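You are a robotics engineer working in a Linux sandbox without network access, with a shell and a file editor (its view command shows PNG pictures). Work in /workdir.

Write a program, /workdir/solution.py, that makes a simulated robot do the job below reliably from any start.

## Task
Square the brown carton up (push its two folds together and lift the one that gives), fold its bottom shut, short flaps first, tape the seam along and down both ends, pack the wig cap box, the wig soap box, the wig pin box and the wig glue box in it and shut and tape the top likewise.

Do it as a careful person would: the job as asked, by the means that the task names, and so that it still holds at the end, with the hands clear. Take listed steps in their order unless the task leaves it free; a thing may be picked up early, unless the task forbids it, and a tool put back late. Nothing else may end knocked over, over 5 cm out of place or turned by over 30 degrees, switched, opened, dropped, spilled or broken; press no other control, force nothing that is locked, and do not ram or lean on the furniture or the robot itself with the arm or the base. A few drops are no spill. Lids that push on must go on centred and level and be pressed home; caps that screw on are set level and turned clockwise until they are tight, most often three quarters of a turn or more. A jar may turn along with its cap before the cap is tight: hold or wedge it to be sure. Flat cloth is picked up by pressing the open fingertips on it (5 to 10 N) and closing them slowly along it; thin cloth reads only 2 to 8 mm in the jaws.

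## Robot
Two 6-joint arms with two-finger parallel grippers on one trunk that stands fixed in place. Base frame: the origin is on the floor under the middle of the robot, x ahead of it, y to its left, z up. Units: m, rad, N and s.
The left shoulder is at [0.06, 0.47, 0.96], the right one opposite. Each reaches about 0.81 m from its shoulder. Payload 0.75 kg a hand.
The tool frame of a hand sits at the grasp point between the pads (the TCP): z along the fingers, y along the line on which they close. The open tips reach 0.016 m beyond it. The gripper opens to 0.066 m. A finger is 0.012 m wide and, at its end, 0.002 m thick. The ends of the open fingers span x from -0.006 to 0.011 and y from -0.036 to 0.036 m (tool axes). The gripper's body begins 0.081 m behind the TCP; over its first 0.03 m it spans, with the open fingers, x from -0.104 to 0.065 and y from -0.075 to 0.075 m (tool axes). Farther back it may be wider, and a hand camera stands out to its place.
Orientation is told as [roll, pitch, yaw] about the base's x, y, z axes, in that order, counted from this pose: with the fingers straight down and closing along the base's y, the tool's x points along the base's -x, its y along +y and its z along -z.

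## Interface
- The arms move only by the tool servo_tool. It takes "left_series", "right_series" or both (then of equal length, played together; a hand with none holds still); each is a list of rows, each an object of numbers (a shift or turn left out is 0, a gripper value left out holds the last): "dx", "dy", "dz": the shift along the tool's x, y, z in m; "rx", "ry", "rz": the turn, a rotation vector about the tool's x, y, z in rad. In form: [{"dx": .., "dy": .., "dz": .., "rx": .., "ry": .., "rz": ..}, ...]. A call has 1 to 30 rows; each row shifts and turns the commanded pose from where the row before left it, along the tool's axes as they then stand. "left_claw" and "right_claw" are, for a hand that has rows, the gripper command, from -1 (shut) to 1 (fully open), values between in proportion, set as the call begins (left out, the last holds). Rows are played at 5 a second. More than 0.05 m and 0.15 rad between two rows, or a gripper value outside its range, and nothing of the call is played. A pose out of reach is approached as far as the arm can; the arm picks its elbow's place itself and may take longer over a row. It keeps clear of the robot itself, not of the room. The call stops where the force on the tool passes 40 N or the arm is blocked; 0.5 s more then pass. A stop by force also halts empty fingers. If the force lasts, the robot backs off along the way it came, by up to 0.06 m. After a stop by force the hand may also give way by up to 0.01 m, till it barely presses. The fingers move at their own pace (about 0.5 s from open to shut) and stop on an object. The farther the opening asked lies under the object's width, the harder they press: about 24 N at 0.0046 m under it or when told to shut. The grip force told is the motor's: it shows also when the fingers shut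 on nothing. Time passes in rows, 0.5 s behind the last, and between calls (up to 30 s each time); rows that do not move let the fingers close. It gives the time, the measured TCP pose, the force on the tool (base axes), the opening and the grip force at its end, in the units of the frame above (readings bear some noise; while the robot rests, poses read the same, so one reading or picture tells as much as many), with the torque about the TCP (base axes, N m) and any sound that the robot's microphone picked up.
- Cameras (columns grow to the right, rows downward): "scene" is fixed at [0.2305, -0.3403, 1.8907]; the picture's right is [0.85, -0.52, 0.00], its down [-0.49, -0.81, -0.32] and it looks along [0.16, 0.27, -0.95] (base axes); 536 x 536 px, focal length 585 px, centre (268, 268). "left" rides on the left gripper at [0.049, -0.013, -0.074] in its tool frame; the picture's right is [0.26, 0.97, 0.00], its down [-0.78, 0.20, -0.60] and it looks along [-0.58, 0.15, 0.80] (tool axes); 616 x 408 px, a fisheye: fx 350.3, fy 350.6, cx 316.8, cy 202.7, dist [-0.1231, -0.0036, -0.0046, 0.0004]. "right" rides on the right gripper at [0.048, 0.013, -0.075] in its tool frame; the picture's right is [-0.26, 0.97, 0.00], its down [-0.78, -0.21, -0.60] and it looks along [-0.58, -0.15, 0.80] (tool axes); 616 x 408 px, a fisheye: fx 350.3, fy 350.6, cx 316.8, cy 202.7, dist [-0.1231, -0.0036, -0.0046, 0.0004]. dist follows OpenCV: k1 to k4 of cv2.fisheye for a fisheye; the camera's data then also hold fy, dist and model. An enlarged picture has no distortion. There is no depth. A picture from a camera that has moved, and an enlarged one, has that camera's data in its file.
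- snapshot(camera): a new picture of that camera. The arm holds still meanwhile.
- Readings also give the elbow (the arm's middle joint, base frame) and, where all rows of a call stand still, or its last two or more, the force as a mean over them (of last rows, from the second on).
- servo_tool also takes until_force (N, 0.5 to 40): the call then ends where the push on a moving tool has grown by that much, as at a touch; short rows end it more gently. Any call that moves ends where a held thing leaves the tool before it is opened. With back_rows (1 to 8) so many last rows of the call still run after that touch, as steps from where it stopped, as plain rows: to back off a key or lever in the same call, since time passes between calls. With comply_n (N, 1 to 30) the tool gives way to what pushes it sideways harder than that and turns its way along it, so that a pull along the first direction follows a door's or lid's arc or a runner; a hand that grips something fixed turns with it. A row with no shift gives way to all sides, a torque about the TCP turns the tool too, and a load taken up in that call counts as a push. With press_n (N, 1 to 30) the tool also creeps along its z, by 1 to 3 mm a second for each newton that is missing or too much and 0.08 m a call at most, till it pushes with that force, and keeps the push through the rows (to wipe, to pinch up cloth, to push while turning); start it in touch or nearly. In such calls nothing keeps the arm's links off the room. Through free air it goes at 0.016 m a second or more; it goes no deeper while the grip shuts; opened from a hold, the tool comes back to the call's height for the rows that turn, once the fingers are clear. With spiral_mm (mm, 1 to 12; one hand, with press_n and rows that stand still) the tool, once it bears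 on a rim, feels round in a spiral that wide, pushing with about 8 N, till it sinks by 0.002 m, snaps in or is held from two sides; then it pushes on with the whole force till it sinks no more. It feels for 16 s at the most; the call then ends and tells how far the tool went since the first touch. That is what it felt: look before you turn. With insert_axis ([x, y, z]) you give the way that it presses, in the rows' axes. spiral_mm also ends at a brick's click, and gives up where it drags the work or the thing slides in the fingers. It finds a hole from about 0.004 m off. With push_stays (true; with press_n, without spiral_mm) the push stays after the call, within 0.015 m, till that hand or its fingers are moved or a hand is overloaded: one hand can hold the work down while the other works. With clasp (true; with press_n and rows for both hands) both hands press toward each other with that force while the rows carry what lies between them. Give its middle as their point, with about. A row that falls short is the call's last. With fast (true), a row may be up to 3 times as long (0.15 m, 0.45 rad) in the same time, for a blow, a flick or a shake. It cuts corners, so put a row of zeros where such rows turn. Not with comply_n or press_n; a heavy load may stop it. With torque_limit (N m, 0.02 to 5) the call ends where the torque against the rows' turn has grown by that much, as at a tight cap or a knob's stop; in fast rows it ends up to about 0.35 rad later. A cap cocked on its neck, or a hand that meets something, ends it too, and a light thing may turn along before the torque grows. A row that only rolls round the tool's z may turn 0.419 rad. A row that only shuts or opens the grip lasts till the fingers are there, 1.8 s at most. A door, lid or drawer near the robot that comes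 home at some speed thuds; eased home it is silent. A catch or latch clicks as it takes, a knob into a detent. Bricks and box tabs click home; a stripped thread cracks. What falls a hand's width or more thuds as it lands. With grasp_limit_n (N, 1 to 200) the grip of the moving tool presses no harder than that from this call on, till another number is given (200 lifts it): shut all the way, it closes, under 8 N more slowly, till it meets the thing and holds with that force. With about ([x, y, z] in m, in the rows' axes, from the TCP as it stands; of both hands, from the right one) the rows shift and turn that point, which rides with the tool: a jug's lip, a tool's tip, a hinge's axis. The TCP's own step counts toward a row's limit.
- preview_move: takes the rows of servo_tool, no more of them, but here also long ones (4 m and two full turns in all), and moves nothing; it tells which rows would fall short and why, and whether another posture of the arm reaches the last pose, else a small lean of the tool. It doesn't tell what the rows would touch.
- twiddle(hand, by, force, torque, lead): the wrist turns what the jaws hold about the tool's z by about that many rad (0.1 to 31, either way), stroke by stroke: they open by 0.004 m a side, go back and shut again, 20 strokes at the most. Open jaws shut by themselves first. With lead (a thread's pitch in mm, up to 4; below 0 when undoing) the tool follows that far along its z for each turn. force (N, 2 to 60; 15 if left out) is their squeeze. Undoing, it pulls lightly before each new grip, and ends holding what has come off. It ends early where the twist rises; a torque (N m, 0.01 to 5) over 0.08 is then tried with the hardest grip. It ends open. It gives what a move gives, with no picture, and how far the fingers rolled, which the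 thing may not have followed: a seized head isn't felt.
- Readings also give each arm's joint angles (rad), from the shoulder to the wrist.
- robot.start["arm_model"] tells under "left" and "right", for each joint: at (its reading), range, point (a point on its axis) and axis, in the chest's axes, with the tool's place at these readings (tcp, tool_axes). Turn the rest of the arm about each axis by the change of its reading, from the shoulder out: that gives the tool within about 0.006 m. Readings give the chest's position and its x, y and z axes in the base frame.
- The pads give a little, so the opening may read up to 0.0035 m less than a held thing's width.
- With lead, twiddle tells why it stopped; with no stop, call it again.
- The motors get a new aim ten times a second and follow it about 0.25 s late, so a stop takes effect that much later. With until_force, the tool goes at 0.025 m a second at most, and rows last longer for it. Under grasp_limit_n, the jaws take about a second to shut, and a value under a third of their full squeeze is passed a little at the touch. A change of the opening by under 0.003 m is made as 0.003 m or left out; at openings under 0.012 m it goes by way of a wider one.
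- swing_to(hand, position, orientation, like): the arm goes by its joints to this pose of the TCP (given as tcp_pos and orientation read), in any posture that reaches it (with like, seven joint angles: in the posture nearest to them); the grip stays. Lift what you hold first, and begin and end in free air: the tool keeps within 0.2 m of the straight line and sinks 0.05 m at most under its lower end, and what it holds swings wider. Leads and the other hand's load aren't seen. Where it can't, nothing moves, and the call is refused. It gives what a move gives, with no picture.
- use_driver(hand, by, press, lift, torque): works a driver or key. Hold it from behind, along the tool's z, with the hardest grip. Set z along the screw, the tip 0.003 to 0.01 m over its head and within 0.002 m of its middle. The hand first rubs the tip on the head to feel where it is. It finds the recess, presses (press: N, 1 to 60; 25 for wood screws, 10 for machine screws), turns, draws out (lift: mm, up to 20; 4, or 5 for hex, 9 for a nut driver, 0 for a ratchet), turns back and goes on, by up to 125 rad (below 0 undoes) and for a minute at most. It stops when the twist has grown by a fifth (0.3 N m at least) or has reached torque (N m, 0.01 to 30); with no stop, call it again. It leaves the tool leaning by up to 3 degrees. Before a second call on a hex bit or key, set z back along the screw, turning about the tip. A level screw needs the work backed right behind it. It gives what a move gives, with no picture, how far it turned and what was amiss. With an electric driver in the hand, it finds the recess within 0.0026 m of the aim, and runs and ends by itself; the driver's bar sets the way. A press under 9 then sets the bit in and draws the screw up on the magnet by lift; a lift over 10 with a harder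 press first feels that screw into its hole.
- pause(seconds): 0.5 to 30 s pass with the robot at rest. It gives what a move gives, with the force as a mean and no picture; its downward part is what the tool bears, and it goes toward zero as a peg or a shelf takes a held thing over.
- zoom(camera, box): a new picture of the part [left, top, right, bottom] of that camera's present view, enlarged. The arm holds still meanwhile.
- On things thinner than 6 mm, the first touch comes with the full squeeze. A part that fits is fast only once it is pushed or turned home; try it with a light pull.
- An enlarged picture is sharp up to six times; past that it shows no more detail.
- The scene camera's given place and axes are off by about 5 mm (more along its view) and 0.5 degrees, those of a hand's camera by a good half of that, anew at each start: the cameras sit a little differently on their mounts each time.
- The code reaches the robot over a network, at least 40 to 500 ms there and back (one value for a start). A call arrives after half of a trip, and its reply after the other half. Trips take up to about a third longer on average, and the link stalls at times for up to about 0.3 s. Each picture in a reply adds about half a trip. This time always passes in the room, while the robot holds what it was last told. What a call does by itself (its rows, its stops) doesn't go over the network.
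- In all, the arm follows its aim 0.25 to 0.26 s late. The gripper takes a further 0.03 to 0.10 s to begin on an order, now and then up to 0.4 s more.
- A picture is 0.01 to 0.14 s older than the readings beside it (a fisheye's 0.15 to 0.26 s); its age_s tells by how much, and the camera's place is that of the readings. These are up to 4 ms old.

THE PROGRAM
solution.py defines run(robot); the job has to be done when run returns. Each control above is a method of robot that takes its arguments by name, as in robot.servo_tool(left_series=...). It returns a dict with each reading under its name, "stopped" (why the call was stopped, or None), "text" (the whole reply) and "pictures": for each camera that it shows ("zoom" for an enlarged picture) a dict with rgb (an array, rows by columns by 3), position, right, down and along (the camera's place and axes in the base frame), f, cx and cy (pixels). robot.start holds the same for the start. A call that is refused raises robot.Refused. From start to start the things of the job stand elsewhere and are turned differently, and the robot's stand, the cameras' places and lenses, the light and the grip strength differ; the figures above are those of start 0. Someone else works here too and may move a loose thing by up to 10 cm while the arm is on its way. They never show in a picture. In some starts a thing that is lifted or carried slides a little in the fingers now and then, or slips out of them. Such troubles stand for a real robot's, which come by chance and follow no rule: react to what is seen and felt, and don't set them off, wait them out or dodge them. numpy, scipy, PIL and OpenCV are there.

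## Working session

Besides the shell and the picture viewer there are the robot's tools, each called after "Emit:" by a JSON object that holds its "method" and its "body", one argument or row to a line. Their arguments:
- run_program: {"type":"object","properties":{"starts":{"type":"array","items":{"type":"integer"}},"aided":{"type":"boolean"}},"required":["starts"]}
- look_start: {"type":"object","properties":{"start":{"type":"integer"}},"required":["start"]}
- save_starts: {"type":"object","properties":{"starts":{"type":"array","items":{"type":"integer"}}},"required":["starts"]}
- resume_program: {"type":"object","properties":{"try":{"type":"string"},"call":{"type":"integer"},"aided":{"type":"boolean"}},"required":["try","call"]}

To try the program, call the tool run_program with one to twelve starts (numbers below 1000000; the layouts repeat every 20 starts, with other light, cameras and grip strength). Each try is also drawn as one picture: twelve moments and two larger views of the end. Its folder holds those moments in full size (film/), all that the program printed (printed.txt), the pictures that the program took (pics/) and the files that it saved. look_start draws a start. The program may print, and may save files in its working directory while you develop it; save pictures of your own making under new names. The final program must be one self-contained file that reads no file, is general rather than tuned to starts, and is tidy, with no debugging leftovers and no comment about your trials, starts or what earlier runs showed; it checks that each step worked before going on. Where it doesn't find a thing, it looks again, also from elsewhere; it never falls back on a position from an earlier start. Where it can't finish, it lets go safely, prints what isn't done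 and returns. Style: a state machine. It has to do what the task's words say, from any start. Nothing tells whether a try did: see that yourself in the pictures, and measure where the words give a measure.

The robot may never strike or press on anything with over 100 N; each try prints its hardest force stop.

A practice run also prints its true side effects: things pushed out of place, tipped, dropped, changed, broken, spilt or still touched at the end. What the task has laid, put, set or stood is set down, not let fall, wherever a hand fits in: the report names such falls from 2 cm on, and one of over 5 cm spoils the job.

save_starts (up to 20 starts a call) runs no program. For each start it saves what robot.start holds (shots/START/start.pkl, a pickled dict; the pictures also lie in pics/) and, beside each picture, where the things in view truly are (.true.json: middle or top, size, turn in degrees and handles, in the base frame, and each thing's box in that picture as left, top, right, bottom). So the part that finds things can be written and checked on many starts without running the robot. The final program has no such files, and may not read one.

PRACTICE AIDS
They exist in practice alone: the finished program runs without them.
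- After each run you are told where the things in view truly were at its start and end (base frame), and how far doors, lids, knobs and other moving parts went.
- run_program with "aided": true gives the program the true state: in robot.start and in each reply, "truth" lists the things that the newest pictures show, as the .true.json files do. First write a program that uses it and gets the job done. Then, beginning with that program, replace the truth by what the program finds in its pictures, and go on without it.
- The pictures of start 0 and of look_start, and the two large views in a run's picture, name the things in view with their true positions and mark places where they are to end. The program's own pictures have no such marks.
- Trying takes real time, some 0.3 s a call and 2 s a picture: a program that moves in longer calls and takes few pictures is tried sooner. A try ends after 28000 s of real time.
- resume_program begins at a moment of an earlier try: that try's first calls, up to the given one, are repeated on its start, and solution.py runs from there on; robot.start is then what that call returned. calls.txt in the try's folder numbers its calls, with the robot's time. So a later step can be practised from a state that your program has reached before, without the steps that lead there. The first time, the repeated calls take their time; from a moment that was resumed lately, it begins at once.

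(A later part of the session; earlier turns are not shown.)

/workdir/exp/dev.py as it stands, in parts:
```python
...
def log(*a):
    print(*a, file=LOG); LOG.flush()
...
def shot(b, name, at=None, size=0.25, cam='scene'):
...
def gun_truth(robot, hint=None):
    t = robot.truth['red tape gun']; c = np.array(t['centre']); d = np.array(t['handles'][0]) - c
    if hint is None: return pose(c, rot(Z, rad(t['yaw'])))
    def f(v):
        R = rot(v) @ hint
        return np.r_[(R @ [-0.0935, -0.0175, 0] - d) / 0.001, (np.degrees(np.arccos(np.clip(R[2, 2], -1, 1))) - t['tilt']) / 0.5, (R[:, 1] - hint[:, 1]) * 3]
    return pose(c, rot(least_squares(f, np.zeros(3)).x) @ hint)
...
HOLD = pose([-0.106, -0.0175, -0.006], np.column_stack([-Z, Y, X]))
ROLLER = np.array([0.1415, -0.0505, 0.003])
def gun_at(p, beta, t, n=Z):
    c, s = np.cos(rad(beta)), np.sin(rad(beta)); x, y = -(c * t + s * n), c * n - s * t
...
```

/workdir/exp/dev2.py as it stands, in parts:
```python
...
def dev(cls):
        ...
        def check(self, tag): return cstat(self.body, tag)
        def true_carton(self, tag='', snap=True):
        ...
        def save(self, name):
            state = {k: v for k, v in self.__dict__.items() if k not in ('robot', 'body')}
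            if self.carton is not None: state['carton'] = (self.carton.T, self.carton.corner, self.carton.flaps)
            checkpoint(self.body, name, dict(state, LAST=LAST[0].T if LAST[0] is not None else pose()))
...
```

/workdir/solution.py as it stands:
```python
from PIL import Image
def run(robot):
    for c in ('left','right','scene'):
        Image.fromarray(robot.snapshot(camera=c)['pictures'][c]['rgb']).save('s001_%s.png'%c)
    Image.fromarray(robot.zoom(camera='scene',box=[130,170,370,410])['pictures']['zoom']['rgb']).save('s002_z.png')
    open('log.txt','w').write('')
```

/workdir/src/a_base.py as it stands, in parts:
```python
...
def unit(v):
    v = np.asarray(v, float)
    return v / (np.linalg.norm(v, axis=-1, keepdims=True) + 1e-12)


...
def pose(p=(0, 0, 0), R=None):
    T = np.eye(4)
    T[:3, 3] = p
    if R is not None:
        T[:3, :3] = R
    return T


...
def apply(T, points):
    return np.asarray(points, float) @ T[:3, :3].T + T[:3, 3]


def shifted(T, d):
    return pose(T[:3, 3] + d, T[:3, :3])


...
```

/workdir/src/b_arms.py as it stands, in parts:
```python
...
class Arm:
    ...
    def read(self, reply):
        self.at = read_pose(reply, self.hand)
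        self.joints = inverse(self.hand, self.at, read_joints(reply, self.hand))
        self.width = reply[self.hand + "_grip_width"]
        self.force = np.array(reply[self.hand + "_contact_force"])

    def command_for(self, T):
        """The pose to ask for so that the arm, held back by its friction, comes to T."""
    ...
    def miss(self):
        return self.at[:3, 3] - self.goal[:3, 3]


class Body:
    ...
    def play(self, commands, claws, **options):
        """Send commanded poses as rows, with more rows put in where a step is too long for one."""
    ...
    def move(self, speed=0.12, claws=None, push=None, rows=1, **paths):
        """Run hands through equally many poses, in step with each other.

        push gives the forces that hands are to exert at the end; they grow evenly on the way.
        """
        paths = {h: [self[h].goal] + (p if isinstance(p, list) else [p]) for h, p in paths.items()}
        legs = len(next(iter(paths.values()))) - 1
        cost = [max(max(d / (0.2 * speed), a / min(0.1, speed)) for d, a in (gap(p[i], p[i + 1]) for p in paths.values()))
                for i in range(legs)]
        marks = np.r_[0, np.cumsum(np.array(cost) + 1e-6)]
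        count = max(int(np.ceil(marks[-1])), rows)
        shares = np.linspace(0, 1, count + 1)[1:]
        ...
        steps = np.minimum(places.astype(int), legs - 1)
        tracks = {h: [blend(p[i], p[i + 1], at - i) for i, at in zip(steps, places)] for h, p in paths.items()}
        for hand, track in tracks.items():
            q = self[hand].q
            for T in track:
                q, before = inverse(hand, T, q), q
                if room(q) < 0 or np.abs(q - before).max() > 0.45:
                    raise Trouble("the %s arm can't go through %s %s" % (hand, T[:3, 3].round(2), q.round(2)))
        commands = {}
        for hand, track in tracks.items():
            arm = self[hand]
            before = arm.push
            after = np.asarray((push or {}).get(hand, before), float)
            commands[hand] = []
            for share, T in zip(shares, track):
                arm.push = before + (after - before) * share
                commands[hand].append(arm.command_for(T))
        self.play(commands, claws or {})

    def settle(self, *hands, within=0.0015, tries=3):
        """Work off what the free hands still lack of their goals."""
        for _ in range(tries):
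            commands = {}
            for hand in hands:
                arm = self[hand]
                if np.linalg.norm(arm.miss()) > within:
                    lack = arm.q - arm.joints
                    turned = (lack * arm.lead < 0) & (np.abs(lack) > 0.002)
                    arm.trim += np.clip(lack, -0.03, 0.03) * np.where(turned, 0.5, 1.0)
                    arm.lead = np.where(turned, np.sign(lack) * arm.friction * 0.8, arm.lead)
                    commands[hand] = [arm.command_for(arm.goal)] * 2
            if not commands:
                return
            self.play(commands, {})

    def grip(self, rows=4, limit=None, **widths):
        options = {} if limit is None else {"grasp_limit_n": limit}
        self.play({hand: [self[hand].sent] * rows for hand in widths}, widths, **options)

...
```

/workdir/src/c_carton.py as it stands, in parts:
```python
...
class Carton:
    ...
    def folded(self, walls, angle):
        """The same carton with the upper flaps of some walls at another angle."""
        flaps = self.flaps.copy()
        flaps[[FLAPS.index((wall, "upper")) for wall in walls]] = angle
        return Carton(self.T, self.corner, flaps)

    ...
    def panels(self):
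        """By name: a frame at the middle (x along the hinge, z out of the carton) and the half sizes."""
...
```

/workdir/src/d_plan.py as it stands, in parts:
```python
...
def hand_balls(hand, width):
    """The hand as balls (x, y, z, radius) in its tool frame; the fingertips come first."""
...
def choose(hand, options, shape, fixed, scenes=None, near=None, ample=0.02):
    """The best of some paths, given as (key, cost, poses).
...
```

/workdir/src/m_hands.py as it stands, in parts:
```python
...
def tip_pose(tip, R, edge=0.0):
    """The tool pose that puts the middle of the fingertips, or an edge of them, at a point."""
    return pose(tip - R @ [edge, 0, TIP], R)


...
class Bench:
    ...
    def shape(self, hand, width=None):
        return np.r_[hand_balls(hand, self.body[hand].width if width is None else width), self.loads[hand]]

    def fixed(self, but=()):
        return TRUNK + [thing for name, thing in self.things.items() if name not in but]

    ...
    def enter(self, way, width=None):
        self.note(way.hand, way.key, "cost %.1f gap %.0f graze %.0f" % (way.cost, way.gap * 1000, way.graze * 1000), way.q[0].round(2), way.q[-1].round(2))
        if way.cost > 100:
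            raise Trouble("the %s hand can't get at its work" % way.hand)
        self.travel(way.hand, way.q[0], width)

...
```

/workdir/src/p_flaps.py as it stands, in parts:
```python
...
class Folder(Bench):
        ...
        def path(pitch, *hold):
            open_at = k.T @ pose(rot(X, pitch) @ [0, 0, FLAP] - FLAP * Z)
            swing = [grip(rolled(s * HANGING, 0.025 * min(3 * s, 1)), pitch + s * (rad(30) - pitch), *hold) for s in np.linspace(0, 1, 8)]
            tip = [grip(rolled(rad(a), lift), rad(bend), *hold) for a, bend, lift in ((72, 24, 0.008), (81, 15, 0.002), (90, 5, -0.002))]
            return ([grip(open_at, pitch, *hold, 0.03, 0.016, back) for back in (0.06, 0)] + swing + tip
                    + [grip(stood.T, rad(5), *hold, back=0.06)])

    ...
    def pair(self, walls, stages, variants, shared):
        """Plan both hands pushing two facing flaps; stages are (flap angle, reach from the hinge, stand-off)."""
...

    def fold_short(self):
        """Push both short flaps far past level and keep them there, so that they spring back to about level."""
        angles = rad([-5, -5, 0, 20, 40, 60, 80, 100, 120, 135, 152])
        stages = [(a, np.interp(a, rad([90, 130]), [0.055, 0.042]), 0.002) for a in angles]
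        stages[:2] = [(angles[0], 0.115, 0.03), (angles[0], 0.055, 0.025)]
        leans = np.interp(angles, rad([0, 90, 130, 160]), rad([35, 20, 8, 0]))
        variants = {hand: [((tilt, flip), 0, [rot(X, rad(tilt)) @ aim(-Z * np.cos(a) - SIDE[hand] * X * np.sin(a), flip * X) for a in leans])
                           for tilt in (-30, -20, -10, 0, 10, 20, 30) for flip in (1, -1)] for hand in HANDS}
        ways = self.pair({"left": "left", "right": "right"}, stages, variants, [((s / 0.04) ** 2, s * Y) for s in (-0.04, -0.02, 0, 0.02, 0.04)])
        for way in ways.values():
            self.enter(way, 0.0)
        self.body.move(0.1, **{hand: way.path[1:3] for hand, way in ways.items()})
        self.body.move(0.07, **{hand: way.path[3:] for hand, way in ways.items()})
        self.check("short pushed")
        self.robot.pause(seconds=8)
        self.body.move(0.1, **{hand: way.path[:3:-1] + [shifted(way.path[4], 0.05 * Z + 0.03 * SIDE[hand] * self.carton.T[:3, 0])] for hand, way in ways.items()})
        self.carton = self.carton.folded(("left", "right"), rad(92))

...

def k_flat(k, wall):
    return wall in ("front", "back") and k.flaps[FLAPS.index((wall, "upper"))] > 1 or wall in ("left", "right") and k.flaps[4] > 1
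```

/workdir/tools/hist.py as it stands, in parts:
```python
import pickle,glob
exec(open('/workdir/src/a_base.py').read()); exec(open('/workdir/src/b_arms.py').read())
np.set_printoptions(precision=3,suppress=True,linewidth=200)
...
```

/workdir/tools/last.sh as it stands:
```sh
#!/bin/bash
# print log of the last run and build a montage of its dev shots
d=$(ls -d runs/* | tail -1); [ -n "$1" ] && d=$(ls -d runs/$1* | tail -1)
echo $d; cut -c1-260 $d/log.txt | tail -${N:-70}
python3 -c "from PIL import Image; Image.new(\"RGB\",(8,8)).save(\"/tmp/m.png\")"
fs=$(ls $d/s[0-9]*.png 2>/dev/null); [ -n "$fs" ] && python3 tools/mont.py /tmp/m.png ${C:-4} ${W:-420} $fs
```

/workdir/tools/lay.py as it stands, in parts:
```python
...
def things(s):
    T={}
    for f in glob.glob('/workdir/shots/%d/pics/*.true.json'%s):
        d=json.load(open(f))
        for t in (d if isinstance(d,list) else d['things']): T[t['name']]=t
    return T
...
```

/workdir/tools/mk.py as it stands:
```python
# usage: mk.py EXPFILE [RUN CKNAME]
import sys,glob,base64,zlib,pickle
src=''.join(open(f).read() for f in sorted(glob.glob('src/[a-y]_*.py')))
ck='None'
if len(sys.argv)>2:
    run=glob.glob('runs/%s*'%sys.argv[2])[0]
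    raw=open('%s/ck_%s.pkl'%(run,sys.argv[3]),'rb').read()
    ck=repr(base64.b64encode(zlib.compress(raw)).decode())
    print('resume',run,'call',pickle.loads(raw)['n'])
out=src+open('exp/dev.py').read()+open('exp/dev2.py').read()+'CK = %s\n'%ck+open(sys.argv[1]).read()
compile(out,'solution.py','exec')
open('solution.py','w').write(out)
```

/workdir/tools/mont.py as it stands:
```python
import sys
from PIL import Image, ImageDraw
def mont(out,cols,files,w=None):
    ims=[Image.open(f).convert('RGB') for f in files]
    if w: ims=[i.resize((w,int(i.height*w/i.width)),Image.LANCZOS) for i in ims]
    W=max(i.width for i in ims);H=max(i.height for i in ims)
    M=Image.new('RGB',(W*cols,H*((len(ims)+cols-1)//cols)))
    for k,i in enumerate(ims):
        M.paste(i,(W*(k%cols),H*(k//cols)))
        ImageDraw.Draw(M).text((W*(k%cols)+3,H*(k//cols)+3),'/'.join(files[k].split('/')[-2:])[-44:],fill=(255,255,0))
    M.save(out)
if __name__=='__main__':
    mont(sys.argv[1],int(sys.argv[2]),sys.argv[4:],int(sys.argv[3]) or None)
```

View /tmp/m.png

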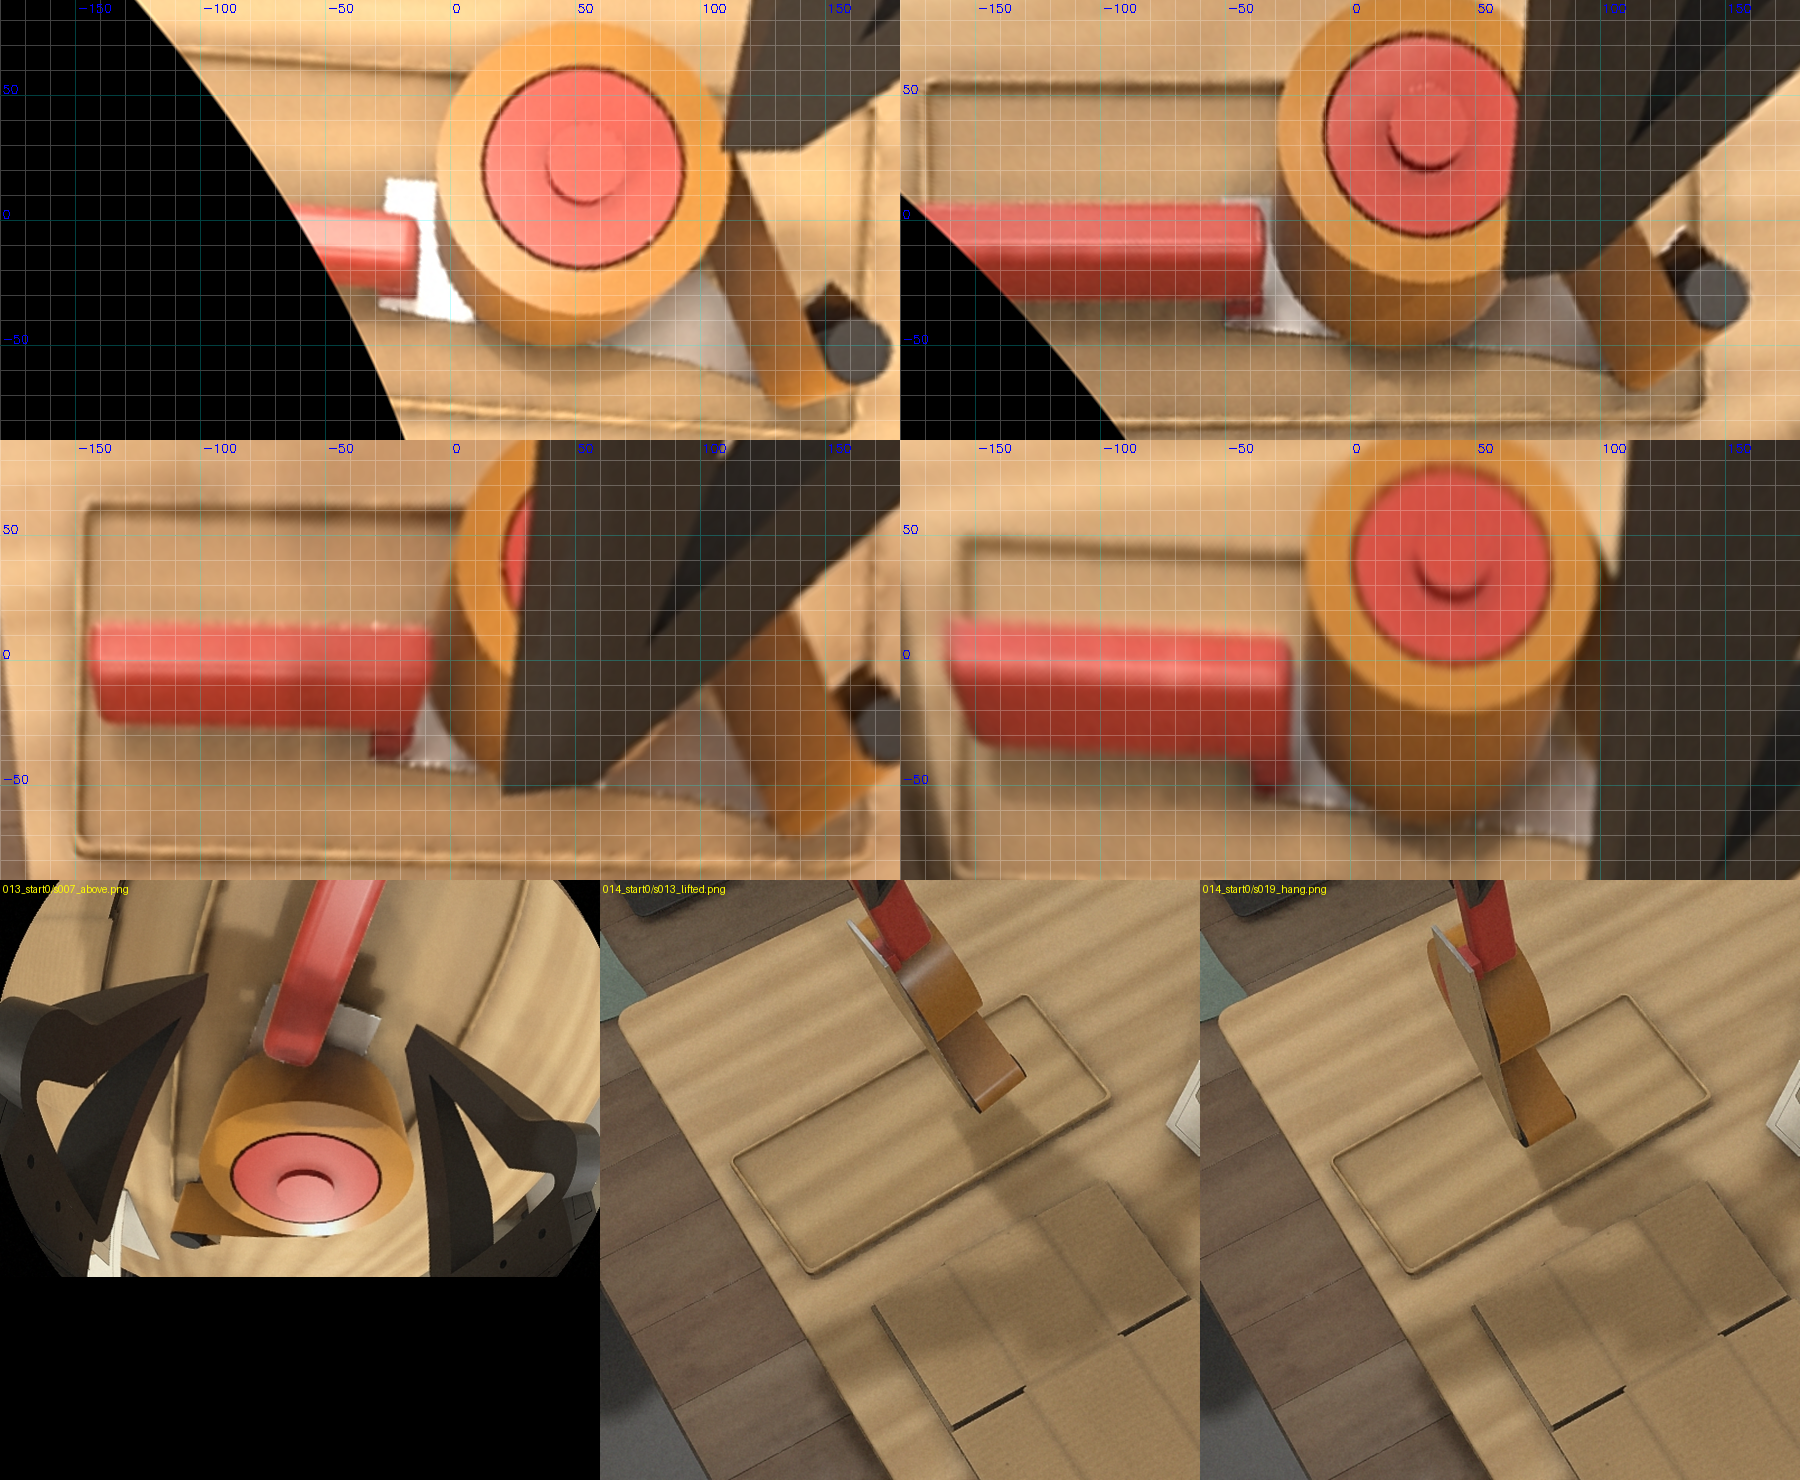

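```bash
cd /workdir; python3 - <<'EOF'
s=open('src/b_arms.py').read()
a=s.index('        commands = {}\n        for hand, track in tracks.items():\n            arm = self[hand]\n            before = arm.push')
b=s.index('    def settle')
s=s[:a]+'''        commands = {}
        for hand, track in tracks.items():
            arm = self[hand]
            forces = np.vstack([arm.push, (push or {}).get(hand, arm.push)])
            commands[hand] = []
            for at, T in zip(places if len(forces) > 2 else shares, track):
                arm.push = np.array([np.interp(at, np.arange(len(forces)), f) for f in forces.T])
                commands[hand].append(arm.command_for(T))
        self.play(commands, claws or {})

'''+s[b:]
s=s.replace("push gives the forces that hands are to exert at the end; they grow evenly on the way.","push gives the force that a hand is to exert: one for the end of its path, or one for each pose.")
open('src/b_arms.py','w').write(s)

s=open('src/p_flaps.py').read()
a=s.index('    def fold_short'); b=s.index('def k_flat')
s=s[:a]+'''    def press(self, ways, walls, angles, force, seconds):
        """Run both hands along their ways against the flaps, keep them there for a while and come back."""
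        for way in ways.values():
            self.enter(way, 0.0)
        self.body.move(0.1, **{hand: way.path[1:3] for hand, way in ways.items()})
        pushes = {hand: [-force * self.carton.folded([wall], a).panels()[wall, "upper"][0][:3, 2] for a in angles[3:]]
                  for hand, wall in walls.items()}
        self.body.move(0.07, push=pushes, **{hand: way.path[3:] for hand, way in ways.items()})
        self.check("pushed")
        if angles[-1] > np.pi / 2:
            self.body.settle(*HANDS, within=0.004, tries=1)
            self.check("settled")
        self.robot.pause(seconds=seconds)
        self.check("held")
        away = {hand: 0.045 * Z + 0.03 * self.carton.panels()[wall][0][:3, 2] for hand, wall in walls.items()}
        self.body.move(0.12, push={hand: 0 * Z for hand in HANDS},
                       **{hand: way.path[:3:-1] + [shifted(way.path[4], away[hand])] for hand, way in ways.items()})

    def fold_short(self):
        """Push both short flaps far past level and keep them there, so that they spring back to about level."""
        angles = rad([-5, -5, 0, 20, 40, 60, 80, 100, 120, 140, 157])
        stages = [(a, np.interp(a, rad([90, 130]), [0.055, 0.044]), 0.002) for a in angles]
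        stages[:2] = [(angles[0], 0.115, 0.03), (angles[0], 0.055, 0.025)]
        leans = np.interp(angles, rad([0, 90, 130, 160]), rad([35, 20, 8, -2]))
        variants = {hand: [((tilt, flip), 0, [rot(X, rad(tilt)) @ aim(-Z * np.cos(a) - SIDE[hand] * X * np.sin(a), flip * X) for a in leans])
                           for tilt in (-30, -20, -10, 0, 10, 20, 30) for flip in (1, -1)] for hand in HANDS}
        walls = {"left": "left", "right": "right"}
        ways = self.pair(walls, stages, variants, [((s / 0.04) ** 2, s * Y) for s in (-0.04, -0.02, 0, 0.02, 0.04)])
        self.press(ways, walls, angles, 3.0, 8)
        self.carton = self.carton.folded(walls.values(), rad(92))

    def fold_long(self):
        """Push both long flaps down flat; let go, they stand like a low roof."""
        angles = rad([-10, -10, 0, 15, 30, 45, 60, 75, 90])
        stages = [(a, 0.056, 0.002) for a in angles]
        stages[:2] = [(angles[0], 0.12, 0.03), (angles[0], 0.056, 0.025)]
        stages[-1] = (angles[-1], 0.056, -0.001)
        variants = {hand: [((out, along, spin), (along / 60) ** 2,
                            [rot(X, -SIDE[hand] * rad(out + extra)) @ rot(Y, rad(along)) @ DOWN @ rot(Z, rad(spin))
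                             for extra in np.interp(angles, rad([0, 90]), [15, 0])])
                           for out in (0, 12, 24, 36) for along in (-40, -20, 0, 20, 40) for spin in (0, 90, 180, 270)] for hand in HANDS}
        walls = {"left": "back", "right": "front"}
        ways = self.pair(walls, stages, variants, [((s / 0.04) ** 2, s * X) for s in (-0.04, 0)])
        self.press(ways, walls, angles, 3.5, 3)
        self.carton = self.carton.folded(walls.values(), rad(52))


'''+s[b:]
open('src/p_flaps.py','w').write(s)
EOF
cat > exp/c2.py <<'EOF'
def run(robot):
    j = dev(Folder)(robot)
    j.true_carton()
    j.fold_short(); j.true_carton('short'); j.save('short')
    j.fold_long(); j.true_carton('long'); j.shot(); j.save('long')
EOF
python3 tools/mk.py exp/c2.py 045 legs; cut -c1-200 runs/014_start0/log.txt | head -40
```

```text
resume runs/045_start9 call 51
[5 t9] gripped L 411,389,772 m -1,0,-1 F -2,0,6 w22 R 350,-351,991 m -1,0,0 F 11,3,2 w66 | lw=2 
     gun tcp-in-gun [-91. -19.  -1.] pivot -0 play 0.2 twist -0.1 roller [645. 369. 776.] foot 0.744 grip 24
[6 t11] lift 0.08 L 431,388,849 m -1,0,-4 F 0,-1,-14 w22 R 350,-351,991 m -1,0,0 F 9,4,1 w66 | lw=2 
     gun tcp-in-gun [-94. -18.   1.] pivot 18 play 2.0 twist 4.2 roller [657. 378. 777.] foot 0.738 grip 24
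[7 t12] lift 0.16 L 451,389,929 m -1,0,-4 F 1,-1,-13 w22 R 350,-351,991 m -2,0,0 F 9,4,1 w66 | lw=2 
     gun tcp-in-gun [-98. -18.  -0.] pivot 41 play -0.2 twist 7.7 roller [637. 367. 775.] foot 0.734 grip 24
[8 t14] lift 0.2 L 461,387,968 m -1,-1,-5 F 0,-1,-12 w22 R 350,-351,991 m -2,0,0 F 8,3,0 w66 | lw=2 
     gun tcp-in-gun [-101.  -18.   -1.] pivot 58 play -1.5 twist -2.3 roller [590. 356. 762.] foot 0.733 grip 24
[9 t15] lift 0.23 L 468,389,997 m -2,0,-6 F -14,2,-10 w22 R 350,-351,991 m -2,0,0 F 8,3,0 w66 | lw=2 
     gun tcp-in-gun [-104.  -17.   -4.] pivot 75 play -2.2 twist 3.4 roller [539. 351. 763.] foot 0.738 grip 24
[10 t16] lift 0.26 L 476,387,1028 m -1,-2,-5 F -20,3,-12 w22 R 350,-351,991 m -2,0,0 F 7,3,0 w66 | lw=2 
     gun tcp-in-gun [-104.  -18.   -4.] pivot 76 play -2.9 twist 1.9 roller [542. 347. 793.] foot 0.768 grip 24
[11 t17] lift 0.32 L 492,388,1087 m 0,-1,-6 F -21,3,-16 w22 R 349,-350,991 m -2,1,0 F 8,2,-1 w66 | lw=2 
     gun tcp-in-gun [-104.  -19.   -5.] pivot 76 play -2.9 twist 1.9 roller [558. 348. 852.] foot 0.827 grip 24
[14 t20] limit 12 L 493,388,1088 m 1,0,-5 F -13,2,-11 w22 R 350,-350,991 m -2,1,0 F 6,2,-1 w66 | lw=2 [0.5, 0.165, 0.742] y-90.0 t0
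     gun tcp-in-gun [-105.  -18.   -6.] pivot 89 play -2.7 twist -3.1 roller [502. 345. 843.] foot 0.825 grip 12
[15 t22] limit 8 L 493,389,1088 m 1,0,-5 F -11,2,-8 w22 R 350,-350,991 m -2,1,0 F 6,3,-1 w66 | lw=2 [0.5, 0.165, 0.742] y-90.0 t0
     gun tcp-in-gun [-106.  -18.   -6.] pivot 89 play -2.8 twist 1.4 roller [505. 345. 842.] foot 0.825 grip 8
[16 t25] limit 6 L 494,389,1088 m 1,0,-5 F -9,0,-6 w22 R 350,-350,992 m -2,1,0 F 5,2,-1 w66 | lw=2 [0.5, 0.165, 0.742] y-90.0 t0
     gun tcp-in-gun [-106.  -17.   -6.] pivot 89 play -2.6 twist 5.4 roller [509. 346. 842.] foot 0.825 grip 7
[17 t26] firm L 494,389,1088 m 1,0,-5 F 3,-1,1 w22 R 350,-350,992 m -2,1,1 F 6,2,0 w66 | lw=2 [0.5, 0.165, 0.742] y-90.0 t0
     gun tcp-in-gun [-106.  -18.   -6.] pivot 89 play -2.6 twist 5.4 roller [509. 346. 842.] foot 0.824 grip 24
== checkpoint hang 19
[20 t29] over L 421,248,1076 m 1,-2,-5 F 10,-6,2 w22 R 350,-350,992 m -2,1,1 F 5,2,0 w66 | lw=2 [0.5, 0.165, 0.742] y-90.0 t0
     gun tcp-in-gun [-106.  -19.   -6.] pivot 90 play -2.4 twist 1.5 roller [426. 208. 829.] foot 0.813 grip 24
[21 t30] roll -20 L 421,250,1074 m 1,0,-7 F 19,-8,3 w22 R 349,-350,992 m -2,1,1 F 5,2,-1 w66 | lw=2 [0.5, 0.165, 0.742] y-90.0 t0
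     gun tcp-in-gun [-103.  -17.   -7.] pivot 90 play -2.9 twist 1.6 roller [431. 127. 860.] foot 0.806 grip 23
[22 t32] roll -45 L 421,251,1072 m 1,1,-8 F 20,-5,0 w22 R 349,-350,992 m -2,1,1 F 5,1,-2 w66 | lw=2 [0.5, 0.165, 0.742] y-90.0 t0
     gun tcp-in-gun [-100.  -13.  -10.] pivot 88 play -3.4 twist 2.5 roller [443.  49. 935.] foot 0.843 grip 24
[23 t34] roll -70 L 420,251,1073 m 0,1,-7 F 1,-1,2 w22 R 349,-350,992 m -2,1,1 F 4,1,0 w66 | lw=2 [0.5, 0.165, 0.742] y-90.0 t0
     gun tcp-in-gun [-99.  -8. -14.] pivot 88 play -2.1 twist 1.3 roller [ 448.   11. 1034.] foot 0.924 grip 24
[24 t37] roll 0 L 421,250,1076 m 1,0,-4 F -17,11,-14 w22 R 349,-350,992 m -2,1,1 F 4,2,0 w66 | lw=2 [0.5, 0.165, 0.742] y-90.0 t0
     gun tcp-in-gun [-106.  -19.   -6.] pivot 91 play -1.1 twist 1.3 roller [427. 214. 829.] foot 0.815 grip 24
[25 t38] roll 20 L 420,248,1076 m 0,-2,-4 F -17,15,-15 w22 R 349,-350,993 m -2,1,2 F 4,0,-2 w66 | lw=2 [0.5, 0.165, 0.742] y-90.0 t0
     gun tcp-in-gun [-109.  -20.   -6.] pivot 91 play -2.0 twist 1.6 roller [424. 297. 829.] foot 0.813 grip 23
[26 t40] roll 45 L 421,249,1076 m 1,-1,-4 F -15,16,-11 w22 R 349,-350,993 m -2,1,2 F 4,2,0 w66 | lw=2 [0.5, 0.165, 0.742] y-90.0 t0
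     gun tcp-in-gun [-112.  -19.   -7.] pivot 92 play -3.0 twist -0.8 roller [423. 389. 862.] foot 0.844 grip 24
[27 t42] roll 0 L 421,251,1074 m 1,1,-6 F 19,-12,4 w22 R 349,-350,993 m -2,1,2 F 3,2,0 w66 | lw=2 [0.5, 0.165, 0.742] y-90.0 t0
     gun tcp-in-gun [-106.  -20.   -6.] pivot 91 play -3.8 twist 1.8 roller [427. 200. 829.] foot 0.808 grip 24
```

Emit:
{"method": "resume_program", "body": {
  "try": "045_start9",
  "call": 51,
  "aided": true
}}

```text
start 9: the program ran to its end; ended at 142 s after 23 calls; force stops 0; side effects: none; picture: runs/047_start9/film.png
truly, at the start (base frame, m): brown carton middle [0.4, 0.165, 0.742], turned -90.0 degrees; wig cap box middle [0.278, -0.202, 0.761], turned -97.0 degrees; brown carton inside top [0.355, 0.165, 0.818], turned -90.0 degrees; wig soap box middle [0.364, -0.209, 0.76], turned -95.0 degrees; wig pin box middle [0.446, -0.216, 0.758], turned -94.0 degrees; wig glue box middle [0.517, -0.222, 0.759], turned -92.0 degrees; brown carton left bottom flap middle [0.315, 0.2, 0.748], turned to 0.0 degrees (shut 90.0, open 0.0); brown carton front bottom flap middle [0.311, 0.165, 0.742], turned to 0.0 degrees (shut 90.0, open 0.0); brown carton left wall middle [0.4, 0.2, 0.748], turned to 2.0 degrees (shut 90.0, open 0.0); brown carton back bottom flap middle [0.311, 0.015, 0.751], turned to 0.0 degrees (shut 90.0, open 0.0); order tray middle [0.398, -0.212, 0.745], turned -95.0 degrees; brown carton back wall middle [0.4, 0.015, 0.751], turned to 178.0 degrees (shut 90.0, open 0.0); brown carton left top flap middle [0.485, 0.2, 0.748], turned to 0.0 degrees (shut 90.0, open 0.0); brown carton front top flap middle [0.489, 0.165, 0.742], turned to 0.0 degrees (shut 90.0, open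 0.0); brown carton back top flap middle [0.489, 0.015, 0.751], turned to 0.0 degrees (shut 90.0, open 0.0); red tape gun middle [0.401, 0.418, 0.773], turned -4.0 degrees
truly, at the end (base frame, m): brown carton middle [0.321, 0.178, 0.866], turned -138.0 degrees; wig cap box middle [0.278, -0.202, 0.761], turned -97.0 degrees; wig soap box middle [0.364, -0.209, 0.76], turned -95.0 degrees; wig pin box middle [0.446, -0.216, 0.758], turned -94.0 degrees; wig glue box middle [0.517, -0.222, 0.759], turned -92.0 degrees; brown carton back bottom flap middle [0.4, 0.081, 0.941], turned to 51.2 degrees (shut 90.0, open 0.0); brown carton front bottom flap middle [0.341, 0.156, 0.941], turned to 50.9 degrees (shut 90.0, open 0.0); brown carton back wall middle [0.42, 0.059, 0.866], turned to 92.5 degrees (shut 90.0, open 0.0); brown carton right bottom flap middle [0.317, 0.068, 0.91], turned to 94.5 degrees (shut 90.0, open 0.0); brown carton left bottom flap middle [0.424, 0.169, 0.911], turned to 92.6 degrees (shut 90.0, open 0.0); brown carton right wall middle [0.287, 0.044, 0.866], turned to 87.5 degrees (shut 90.0, open 0.0); brown carton left wall middle [0.454, 0.193, 0.866], turned to 87.5 degrees (shut 90.0, open 0.0); brown carton front top flap middle [0.322, 0.177, 0.778], turned to 0.6 degrees (shut 90.0, open 0.0); brown carton left top flap middle [0.454, 0.193, 0.782], turned to 0.0 degrees (shut 90.0, open 0.0); carton leaflet middle [0.741, 0.1, 0.873], turned -86.0 degrees; red tape gun middle [0.401, 0.418, 0.773], turned -4.0 degrees
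truly, parts that move: brown carton left bottom flap turns from 90 (shut) to 0 (open) degrees: 0 at the start, 0 to 153.6 on the way, 92.6 at the end; brown carton front bottom flap turns from 90 (shut) to 0 (open) degrees: 0 at the start, 0 to 90.4 on the way, 50.9 at the end; brown carton left wall turns from 90 (shut) to 0 (open) degrees: 2 at the start, 2 to 92.3 on the way, 87.5 at the end; brown carton back bottom flap turns from 90 (shut) to 0 (open) degrees: 0 at the start, -24.4 to 90.4 on the way, 51.2 at the end; brown carton back wall turns from 90 (shut) to 0 (open) degrees: 178 at the start, 87.7 to 178 on the way, 92.5 at the end; brown carton left top flap turns from 90 (shut) to 0 (open) degrees: 0 at the start, 0 to 0 on the way, 0 at the end; brown carton front top flap turns from 90 (shut) to 0 (open) degrees: 0 at the start, -0.2 to 3.9 on the way, 0.6 at the end; brown carton back top flap turns from 90 (shut) to 0 (open) degrees: 0 at the start, 0 to 3.4 on the way, 2 at the end
```

```bash
cd /workdir; C=3 W=600 tools/last.sh
```

```text
runs/047_start9
[52 t98]  L 340,512,1135 m -1,1,5 F 3,0,0 w0 R 368,-16,1020 m 0,0,-1 F 11,17,0 w30
     carton 373,112,866 ex az43 el-0 ez 0,0,-100 corner 89.7 bottom 1,0,-6,0 top 1,0,2,0 (err 1 n10)
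    right (0, 1) cost 7.3 gap 7 graze 1 [ 1.21  0.11  1.62 -0.34  0.88  2.18] [1.06 0.86 0.78 0.01 1.52 1.88]
    travel right 1.5 2
    left (-20, 1) cost 4.2 gap 17 graze -2 [-0.3   0.64  0.85 -0.7   1.68  0.56] [-0.66  0.42  1.6  -0.06  0.77  0.19]
    travel left 0.5 2
[59 t112] pushed L 462,147,891 m 0,-2,1 F 6,-7,5 w0 R 334,22,890 m 1,1,0 F -13,-23,0 w0
     carton 374,112,866 ex az44 el-0 ez 0,0,-100 corner 89.4 bottom 1,154,-6,156 top 1,0,2,0 (err 1 n10)
[59 t112] settled L 462,147,891 m 0,-2,1 F 6,-7,5 w0 R 334,22,890 m 1,1,0 F -13,-23,0 w0
     carton 374,112,866 ex az44 el-0 ez 0,0,-100 corner 89.4 bottom 1,154,-6,156 top 1,0,2,0 (err 1 n10)
[60 t120] held L 462,147,891 m 0,-2,1 F 6,-7,5 w0 R 334,22,890 m 1,1,0 F -13,-23,0 w0
     carton 374,112,866 ex az44 el-0 ez 0,0,-100 corner 89.4 bottom 1,154,-6,157 top 1,0,2,0 (err 1 n10)
[62 t123] short L 482,166,1015 m 0,0,-1 F -21,7,-6 w0 R 316,3,1018 m 1,0,0 F 10,20,3 w0
     carton 373,112,866 ex az44 el0 ez 0,0,-100 corner 89.3 bottom 1,93,-6,95 top 1,0,2,0 (err 1 n10)
== checkpoint short 62
    right (36, -40, 90) cost 1.5 gap 17 graze 6 [0.65 0.51 1.26 1.07 0.86 1.27] [0.93 0.61 1.37 0.87 0.46 1.32]
    travel right 1.1 3
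    left (12, 20, 90) cost 0.2 gap 25 graze 12 [-0.6  -0.31  2.06 -0.5   1.05  0.46] [-0.68  0.27  1.69 -0.43  1.05  0.35]
    travel left 0.9 2
[69 t135] pushed L 360,135,931 m -1,2,-2 F -12,12,4 w0 R 391,84,936 m 6,0,8 F 7,4,15 w0
     carton 371,118,866 ex az42 el-0 ez 0,0,-100 corner 87.5 bottom 90,93,90,94 top 0,0,3,0 (err 1 n10)
[70 t139] held L 360,135,931 m -1,2,-2 F -12,12,4 w0 R 391,84,936 m 6,0,8 F 7,4,15 w0
     carton 371,118,866 ex az42 el-0 ez 0,0,-100 corner 87.5 bottom 90,93,90,94 top 0,0,3,0 (err 1 n10)
[72 t141] long L 318,179,1028 m 0,0,2 F 1,-3,-8 w0 R 428,39,1020 m -1,0,-1 F -2,0,-9 w0
     carton 371,118,866 ex az42 el-0 ez 0,0,-100 corner 87.5 bottom 51,93,51,94 top 1,0,2,0 (err 1 n11)
== checkpoint long 74
```

```bash
cd /workdir
cat > src/q_tape.py <<'EOF'


# ---------------------------------------------------------------- the tape gun

ROLLER, ROLLER_RADIUS = np.array([0.1415, -0.0505, 0.003]), 0.012
PINCHED = np.array([-0.095, -0.0175, 0.004])
PIVOT = rad(130)
GUN_WEIGHT = 3.0
HALF = LENGTH / 2 + CARD
GUN_BALLS = np.array([(141.5, -50.5, z, 12) for z in (-17, 0, 17)] + [(x, -17.5, 0, 17) for x in (-137, -110, -80, -50)]
                     + [(37 + 32 * np.cos(a), 9 + 32 * np.sin(a), z, 22) for a in np.arange(8) * np.pi / 4 for z in (-7, 7)]
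                     + [(105, -30, z, 16) for z in (-13, 13)]) / 1000


def gun_hold(pivot):
    """The tool in the gun's frame, once the gun has swung this far between the fingertips."""
    return pose(PINCHED, rot(Y, -pivot) @ DOWN) @ pose((0.004 - TIP) * Z)


def gun_on(roller, lean):
    """The gun in a seam's frame (x the way of taping, z up), its handle leaning ahead of the roller."""
    R = rot(Y, lean) @ np.column_stack([-Z, -X, Y])
    return pose(roller - R @ ROLLER, R)


def seam_frame(k):
    return k.T @ pose((HEIGHT / 2 + CARD) * Z, rot(Z, np.pi))


class Taper(Folder):

    def carry(self, hold):
        self.hold = hold
        self.loads["left"] = np.zeros((0, 4)) if hold is None else np.c_[apply(inv(hold), GUN_BALLS[:, :3]), GUN_BALLS[:, 3]]

    def fetch_gun(self, G):
        """Pinch the handle from above, lift it till the gun hangs, and let it swing to its working angle."""
        grasp = G @ gun_hold(0)
        self.things.pop("red tape gun", None)
        way = choose("left", [(0, 0, [shifted(grasp, 0.07 * Z), grasp])], hand_balls("left", 0.05), self.fixed(), None, self.body["left"].joints)
        self.enter(way, 0.05)
        self.body.move(0.08, left=grasp)
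        self.body.settle("left")
        self.body.grip(limit=200, left=0.0)
        self.gcheck("gripped")
        foot, ahead = apply(G, ROLLER), G[:3, 0]
        reach = (ROLLER - PINCHED)[0]
        lift = [pose(apply(G, PINCHED) + reach * (np.sin(a) * Z + 0.6 * (1 - np.cos(a)) * ahead) + 0.03 * (a / 1.5) ** 4 * Z,
                     rot(G[:3, 1], -(PIVOT - np.pi / 2) * (a / 1.5) ** 2) @ grasp[:3, :3]) @ pose((0.004 - TIP) * Z) for a in np.linspace(0, 1.5, 7)[1:]]
        self.body.move(0.12, push={"left": [GUN_WEIGHT * Z] * len(lift)}, left=lift)
        self.gcheck("lifted")
        self.body.grip(rows=8, limit=10, left=0.0)
        self.gcheck("loose")
        self.body.grip(limit=200, left=0.0)
        self.carry(gun_hold(PIVOT))

    def hold_flaps(self, along=0.07):
        """Press both long flaps flat with the open fingertips of the right hand."""
        S = seam_frame(self.carton)
        options = []
        for lean in (25, 35, 45):
            for flip in (1, -1):
                R = rot(Y, rad(lean)) @ aim(-Z, flip * Y)
                options.append(((lean, flip), ((lean - 35) / 20) ** 2, [S @ tip_pose(along * X + z * Z, R, 0.005 * np.sign(-R[2, 0])) for z in (0.075, 0.04, 0.0)]))
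        way = choose("right", options, hand_balls("right", JAW), self.fixed(), None, self.body["right"].joints)
        self.enter(way, JAW)
        self.body.move(0.06, push={"right": [0 * Z, -10 * Z]}, right=way.path[1:])
        return way
EOF
cat >> exp/dev2.py <<'EOF'
def gun_now(j, hand='left'):
    b = j.body; t = b.robot.truth['red tape gun']; A = b[hand].at; d = unit(np.array(t['centre']) - t['handles'][0]); y = A[:3, 1]
    x = unit(d - y * (d @ y)); return gun_truth(b.robot, np.column_stack([x, y, np.cross(x, y)]))
def gcheck(j, tag):
    b = j.body; G = gun_now(j); T = inv(b['left'].at) @ G; I = lambda v: ','.join('%d' % round(x) for x in v)
    S = seam_frame(j.carton); L = inv(S) @ G
    log('[%d t%.0f] %s' % (b.robot.n, b.robot.t, tag), ' '.join('%s m %s F %s w%.1f' % (h[0].upper(), I(S[:3, :3].T @ b[h].miss() * 1000), I(S[:3, :3].T @ b[h].force), b[h].width * 1000) for h in HANDS),
        '| gun%s pinch %s pivot %.0f play %.1f roller %s lean %.0f axis %s' % ('' if 'red tape gun' in b.robot.fresh else ' OLD', I(apply(inv(T), [0, 0, TIP - 0.004]) * 1000), np.degrees(np.arctan2(T[2, 0], -T[0, 0])), np.degrees(np.arcsin(T[1, 0])),
        I(apply(L, ROLLER) * 1000), np.degrees(np.arctan2(-L[0, 0], -L[2, 0])), I(L[:3, 2] * 57.3)))
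    return G
Taper.gcheck = gcheck
EOF
python3 - <<'EOF'
s=open('/workdir/exp/dev.py').read()
s=s.replace("ROLLER = np.array([0.1415, -0.0505, 0.003])\n","")
open('/workdir/exp/dev.py','w').write(s)
EOF
cat > exp/t1.py <<'EOF'
def run(robot):
    j = dev(Taper)(robot); b = j.body
    j.true_carton()
    j.fetch_gun(gun_truth(j.robot)); j.robot.snapshot(camera='scene'); j.gcheck('firm')
    shot(b, 'l', cam='left'); j.robot.snapshot(camera='scene')
    j.save('gun')
    j.hold_flaps(); j.check('held'); j.gcheck('')
    S = seam_frame(j.carton)
    T = S @ gun_on(np.array([-HALF - 0.05, 0, -0.04]), 0) @ j.hold
    way = choose('left', [(0, 0, [T, S @ gun_on(np.array([HALF + 0.012, 0, -0.05]), rad(52)) @ j.hold])], j.shape('left'), j.fixed(), None, b['left'].joints)
    j.enter(way); b.move(rows=2, left=T, push=dict(left=GUN_WEIGHT * Z))
    j.robot.snapshot(camera='scene'); j.gcheck('ready'); j.check('')
    shot(b, 'l', cam='left'); shot(b, 'r', cam='right'); j.shot(size=0.3)
    j.save('ready')
EOF
python3 tools/mk.py exp/t1.py 047 long
```

```text
resume runs/047_start9 call 74
```

Emit:
{"method": "resume_program", "body": {
  "try": "047_start9",
  "call": 74,
  "aided": true
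}}

```text
start 9: the program crashed; ended at 168 s after 18 calls; force stops 0; side effects: pc gun is still touched; carton back bottom is still touched; carton front bottom is still touched; picture: runs/048_start9/film.png
truly, at the start (base frame, m): brown carton middle [0.4, 0.165, 0.742], turned -90.0 degrees; wig cap box middle [0.278, -0.202, 0.761], turned -97.0 degrees; brown carton inside top [0.355, 0.165, 0.818], turned -90.0 degrees; wig soap box middle [0.364, -0.209, 0.76], turned -95.0 degrees; wig pin box middle [0.446, -0.216, 0.758], turned -94.0 degrees; wig glue box middle [0.517, -0.222, 0.759], turned -92.0 degrees; brown carton left bottom flap middle [0.315, 0.2, 0.748], turned to 0.0 degrees (shut 90.0, open 0.0); brown carton front bottom flap middle [0.311, 0.165, 0.742], turned to 0.0 degrees (shut 90.0, open 0.0); brown carton left wall middle [0.4, 0.2, 0.748], turned to 2.0 degrees (shut 90.0, open 0.0); brown carton back bottom flap middle [0.311, 0.015, 0.751], turned to 0.0 degrees (shut 90.0, open 0.0); order tray middle [0.398, -0.212, 0.745], turned -95.0 degrees; brown carton back wall middle [0.4, 0.015, 0.751], turned to 178.0 degrees (shut 90.0, open 0.0); brown carton left top flap middle [0.485, 0.2, 0.748], turned to 0.0 degrees (shut 90.0, open 0.0); brown carton front top flap middle [0.489, 0.165, 0.742], turned to 0.0 degrees (shut 90.0, open 0.0); brown carton back top flap middle [0.489, 0.015, 0.751], turned to 0.0 degrees (shut 90.0, open 0.0); red tape gun middle [0.401, 0.418, 0.773], turned -4.0 degrees
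truly, at the end (base frame, m): brown carton middle [0.316, 0.184, 0.866], turned -138.0 degrees; wig cap box middle [0.278, -0.202, 0.761], turned -97.0 degrees; brown carton inside top [0.367, 0.127, 0.911], turned -138.0 degrees; wig soap box middle [0.364, -0.209, 0.76], turned -95.0 degrees; wig pin box middle [0.446, -0.216, 0.758], turned -94.0 degrees; wig glue box middle [0.517, -0.222, 0.759], turned -92.0 degrees; brown carton right bottom flap middle [0.311, 0.075, 0.91], turned to 94.5 degrees (shut 90.0, open 0.0); brown carton right wall middle [0.282, 0.05, 0.866], turned to 87.5 degrees (shut 90.0, open 0.0); brown carton back bottom flap middle [0.388, 0.094, 0.919], turned to 86.7 degrees (shut 90.0, open 0.0); brown carton front bottom flap middle [0.341, 0.156, 0.916], turned to 90.4 degrees (shut 90.0, open 0.0); brown carton back wall middle [0.414, 0.066, 0.866], turned to 92.5 degrees (shut 90.0, open 0.0); red tape gun middle [0.424, 0.409, 0.94], turned -96.0 degrees; brown carton left bottom flap middle [0.418, 0.176, 0.911], turned to 92.6 degrees (shut 90.0, open 0.0); brown carton right top flap middle [0.282, 0.05, 0.781], turned to -0.0 degrees (shut 90.0, open 0.0); brown carton front top flap middle [0.319, 0.181, 0.777], turned to 7.1 degrees (shut 90.0, open 0.0); brown carton back top flap middle [0.416, 0.064, 0.778], turned to -4.3 degrees (shut 90.0, open 0.0)
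truly, parts that move: brown carton left bottom flap turns from 90 (shut) to 0 (open) degrees: 0 at the start, 0 to 153.6 on the way, 92.6 at the end; brown carton front bottom flap turns from 90 (shut) to 0 (open) degrees: 0 at the start, 0 to 90.4 on the way, 90.4 at the end; brown carton left wall turns from 90 (shut) to 0 (open) degrees: 2 at the start, 2 to 89.7 on the way, 87.5 at the end; brown carton back bottom flap turns from 90 (shut) to 0 (open) degrees: 0 at the start, -6.2 to 90.4 on the way, 86.7 at the end; brown carton back wall turns from 90 (shut) to 0 (open) degrees: 178 at the start, 90.3 to 178 on the way, 92.5 at the end; brown carton left top flap turns from 90 (shut) to 0 (open) degrees: 0 at the start, 0 to 0 on the way, 0 at the end; brown carton front top flap turns from 90 (shut) to 0 (open) degrees: 0 at the start, -0.2 to 7.1 on the way, 7.1 at the end; brown carton back top flap turns from 90 (shut) to 0 (open) degrees: 0 at the start, -4.3 to 3.4 on the way, -4.3 at the end
Traceback (most recent call last):
  File "solution.py", line 992, in run
    j.enter(way); b.move(rows=2, left=T, push=dict(left=GUN_WEIGHT * Z))
    ~~~~~~~^^^^^
  File "solution.py", line 614, in enter
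    raise Trouble("the %s hand can't get at its work" % way.hand)
<run_path>.Trouble: the left hand can't get at its work
```

```bash
cd /workdir; C=2 W=700 tools/last.sh
```

```text
runs/048_start9
[75 t142]  L 318,179,1028 m 0,0,2 F 1,-3,-8 w0 R 428,39,1020 m -1,0,-1 F -2,0,-9 w0
     carton 371,118,866 ex az42 el0 ez 0,0,-100 corner 87.5 bottom 51,93,51,94 top 1,0,2,0 (err 1 n10)
    left 0 cost 0.3 gap 23 graze inf [-0.25 -0.09  2.41  0.    0.82 -0.18] [-0.25  0.14  2.47 -0.    0.53 -0.18]
    travel left 0.5 2
[82 t152] gripped L m -1,2,1 F 4,-6,7 w22.0 R m 0,1,5 F -13,1,-3 w0.0 | gun pinch -95,-17,5 pivot 0 play 3.9 roller -298,-73,-143 lean 90 axis -1,-1,57
[83 t156] lifted L m 2,-1,-4 F -7,7,-5 w21.7 R m 0,1,6 F -12,0,-2 w0.0 | gun pinch -99,-18,11 pivot 97 play -1.7 roller -290,-49,-88 lean 22 axis -36,33,30
[84 t158] loose L m 1,0,-2 F -4,8,-4 w22.0 R m 0,1,7 F -11,0,-3 w0.0 | gun pinch -102,-19,11 pivot 131 play -5.2 roller -188,-135,-120 lean -5 axis -40,41,-1
[86 t160] firm L m 0,0,-2 F -6,3,-8 w21.7 R m 0,1,7 F -10,0,-3 w0.0 | gun pinch -102,-18,11 pivot 131 play -4.7 roller -190,-137,-119 lean -4 axis -40,41,-1
== checkpoint gun 88
    right (35, -1) cost 0.5 gap 98 graze inf [ 1.22  0.48  1.16 -0.33  0.97  0.6 ] [ 1.22  0.54  1.33 -0.4   0.76  0.71]
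    travel right 1.8 3
[92 t168] held L 428,398,1052 m 0,-1,0 F 7,0,-6 w22 R 310,75,939 m -4,6,3 F 1,11,30 w65
     carton 365,125,866 ex az42 el0 ez 0,0,-100 corner 87.5 bottom 90,93,87,94 top 7,0,-4,0 (err 1 n9)
[92 t168]  L m 1,0,0 F -5,5,-7 w21.7 R m -1,-8,3 F -8,-8,30 w65.0 | gun pinch -102,-19,12 pivot 130 play -4.0 roller -196,-134,-118 lean -3 axis -42,39,0
    left 0 cost 126.5 gap 68 graze inf [-0.32  0.09  1.4  -0.38  1.06  0.61] [-1.74  0.7   0.9   1.08  1.63 -0.53]
```

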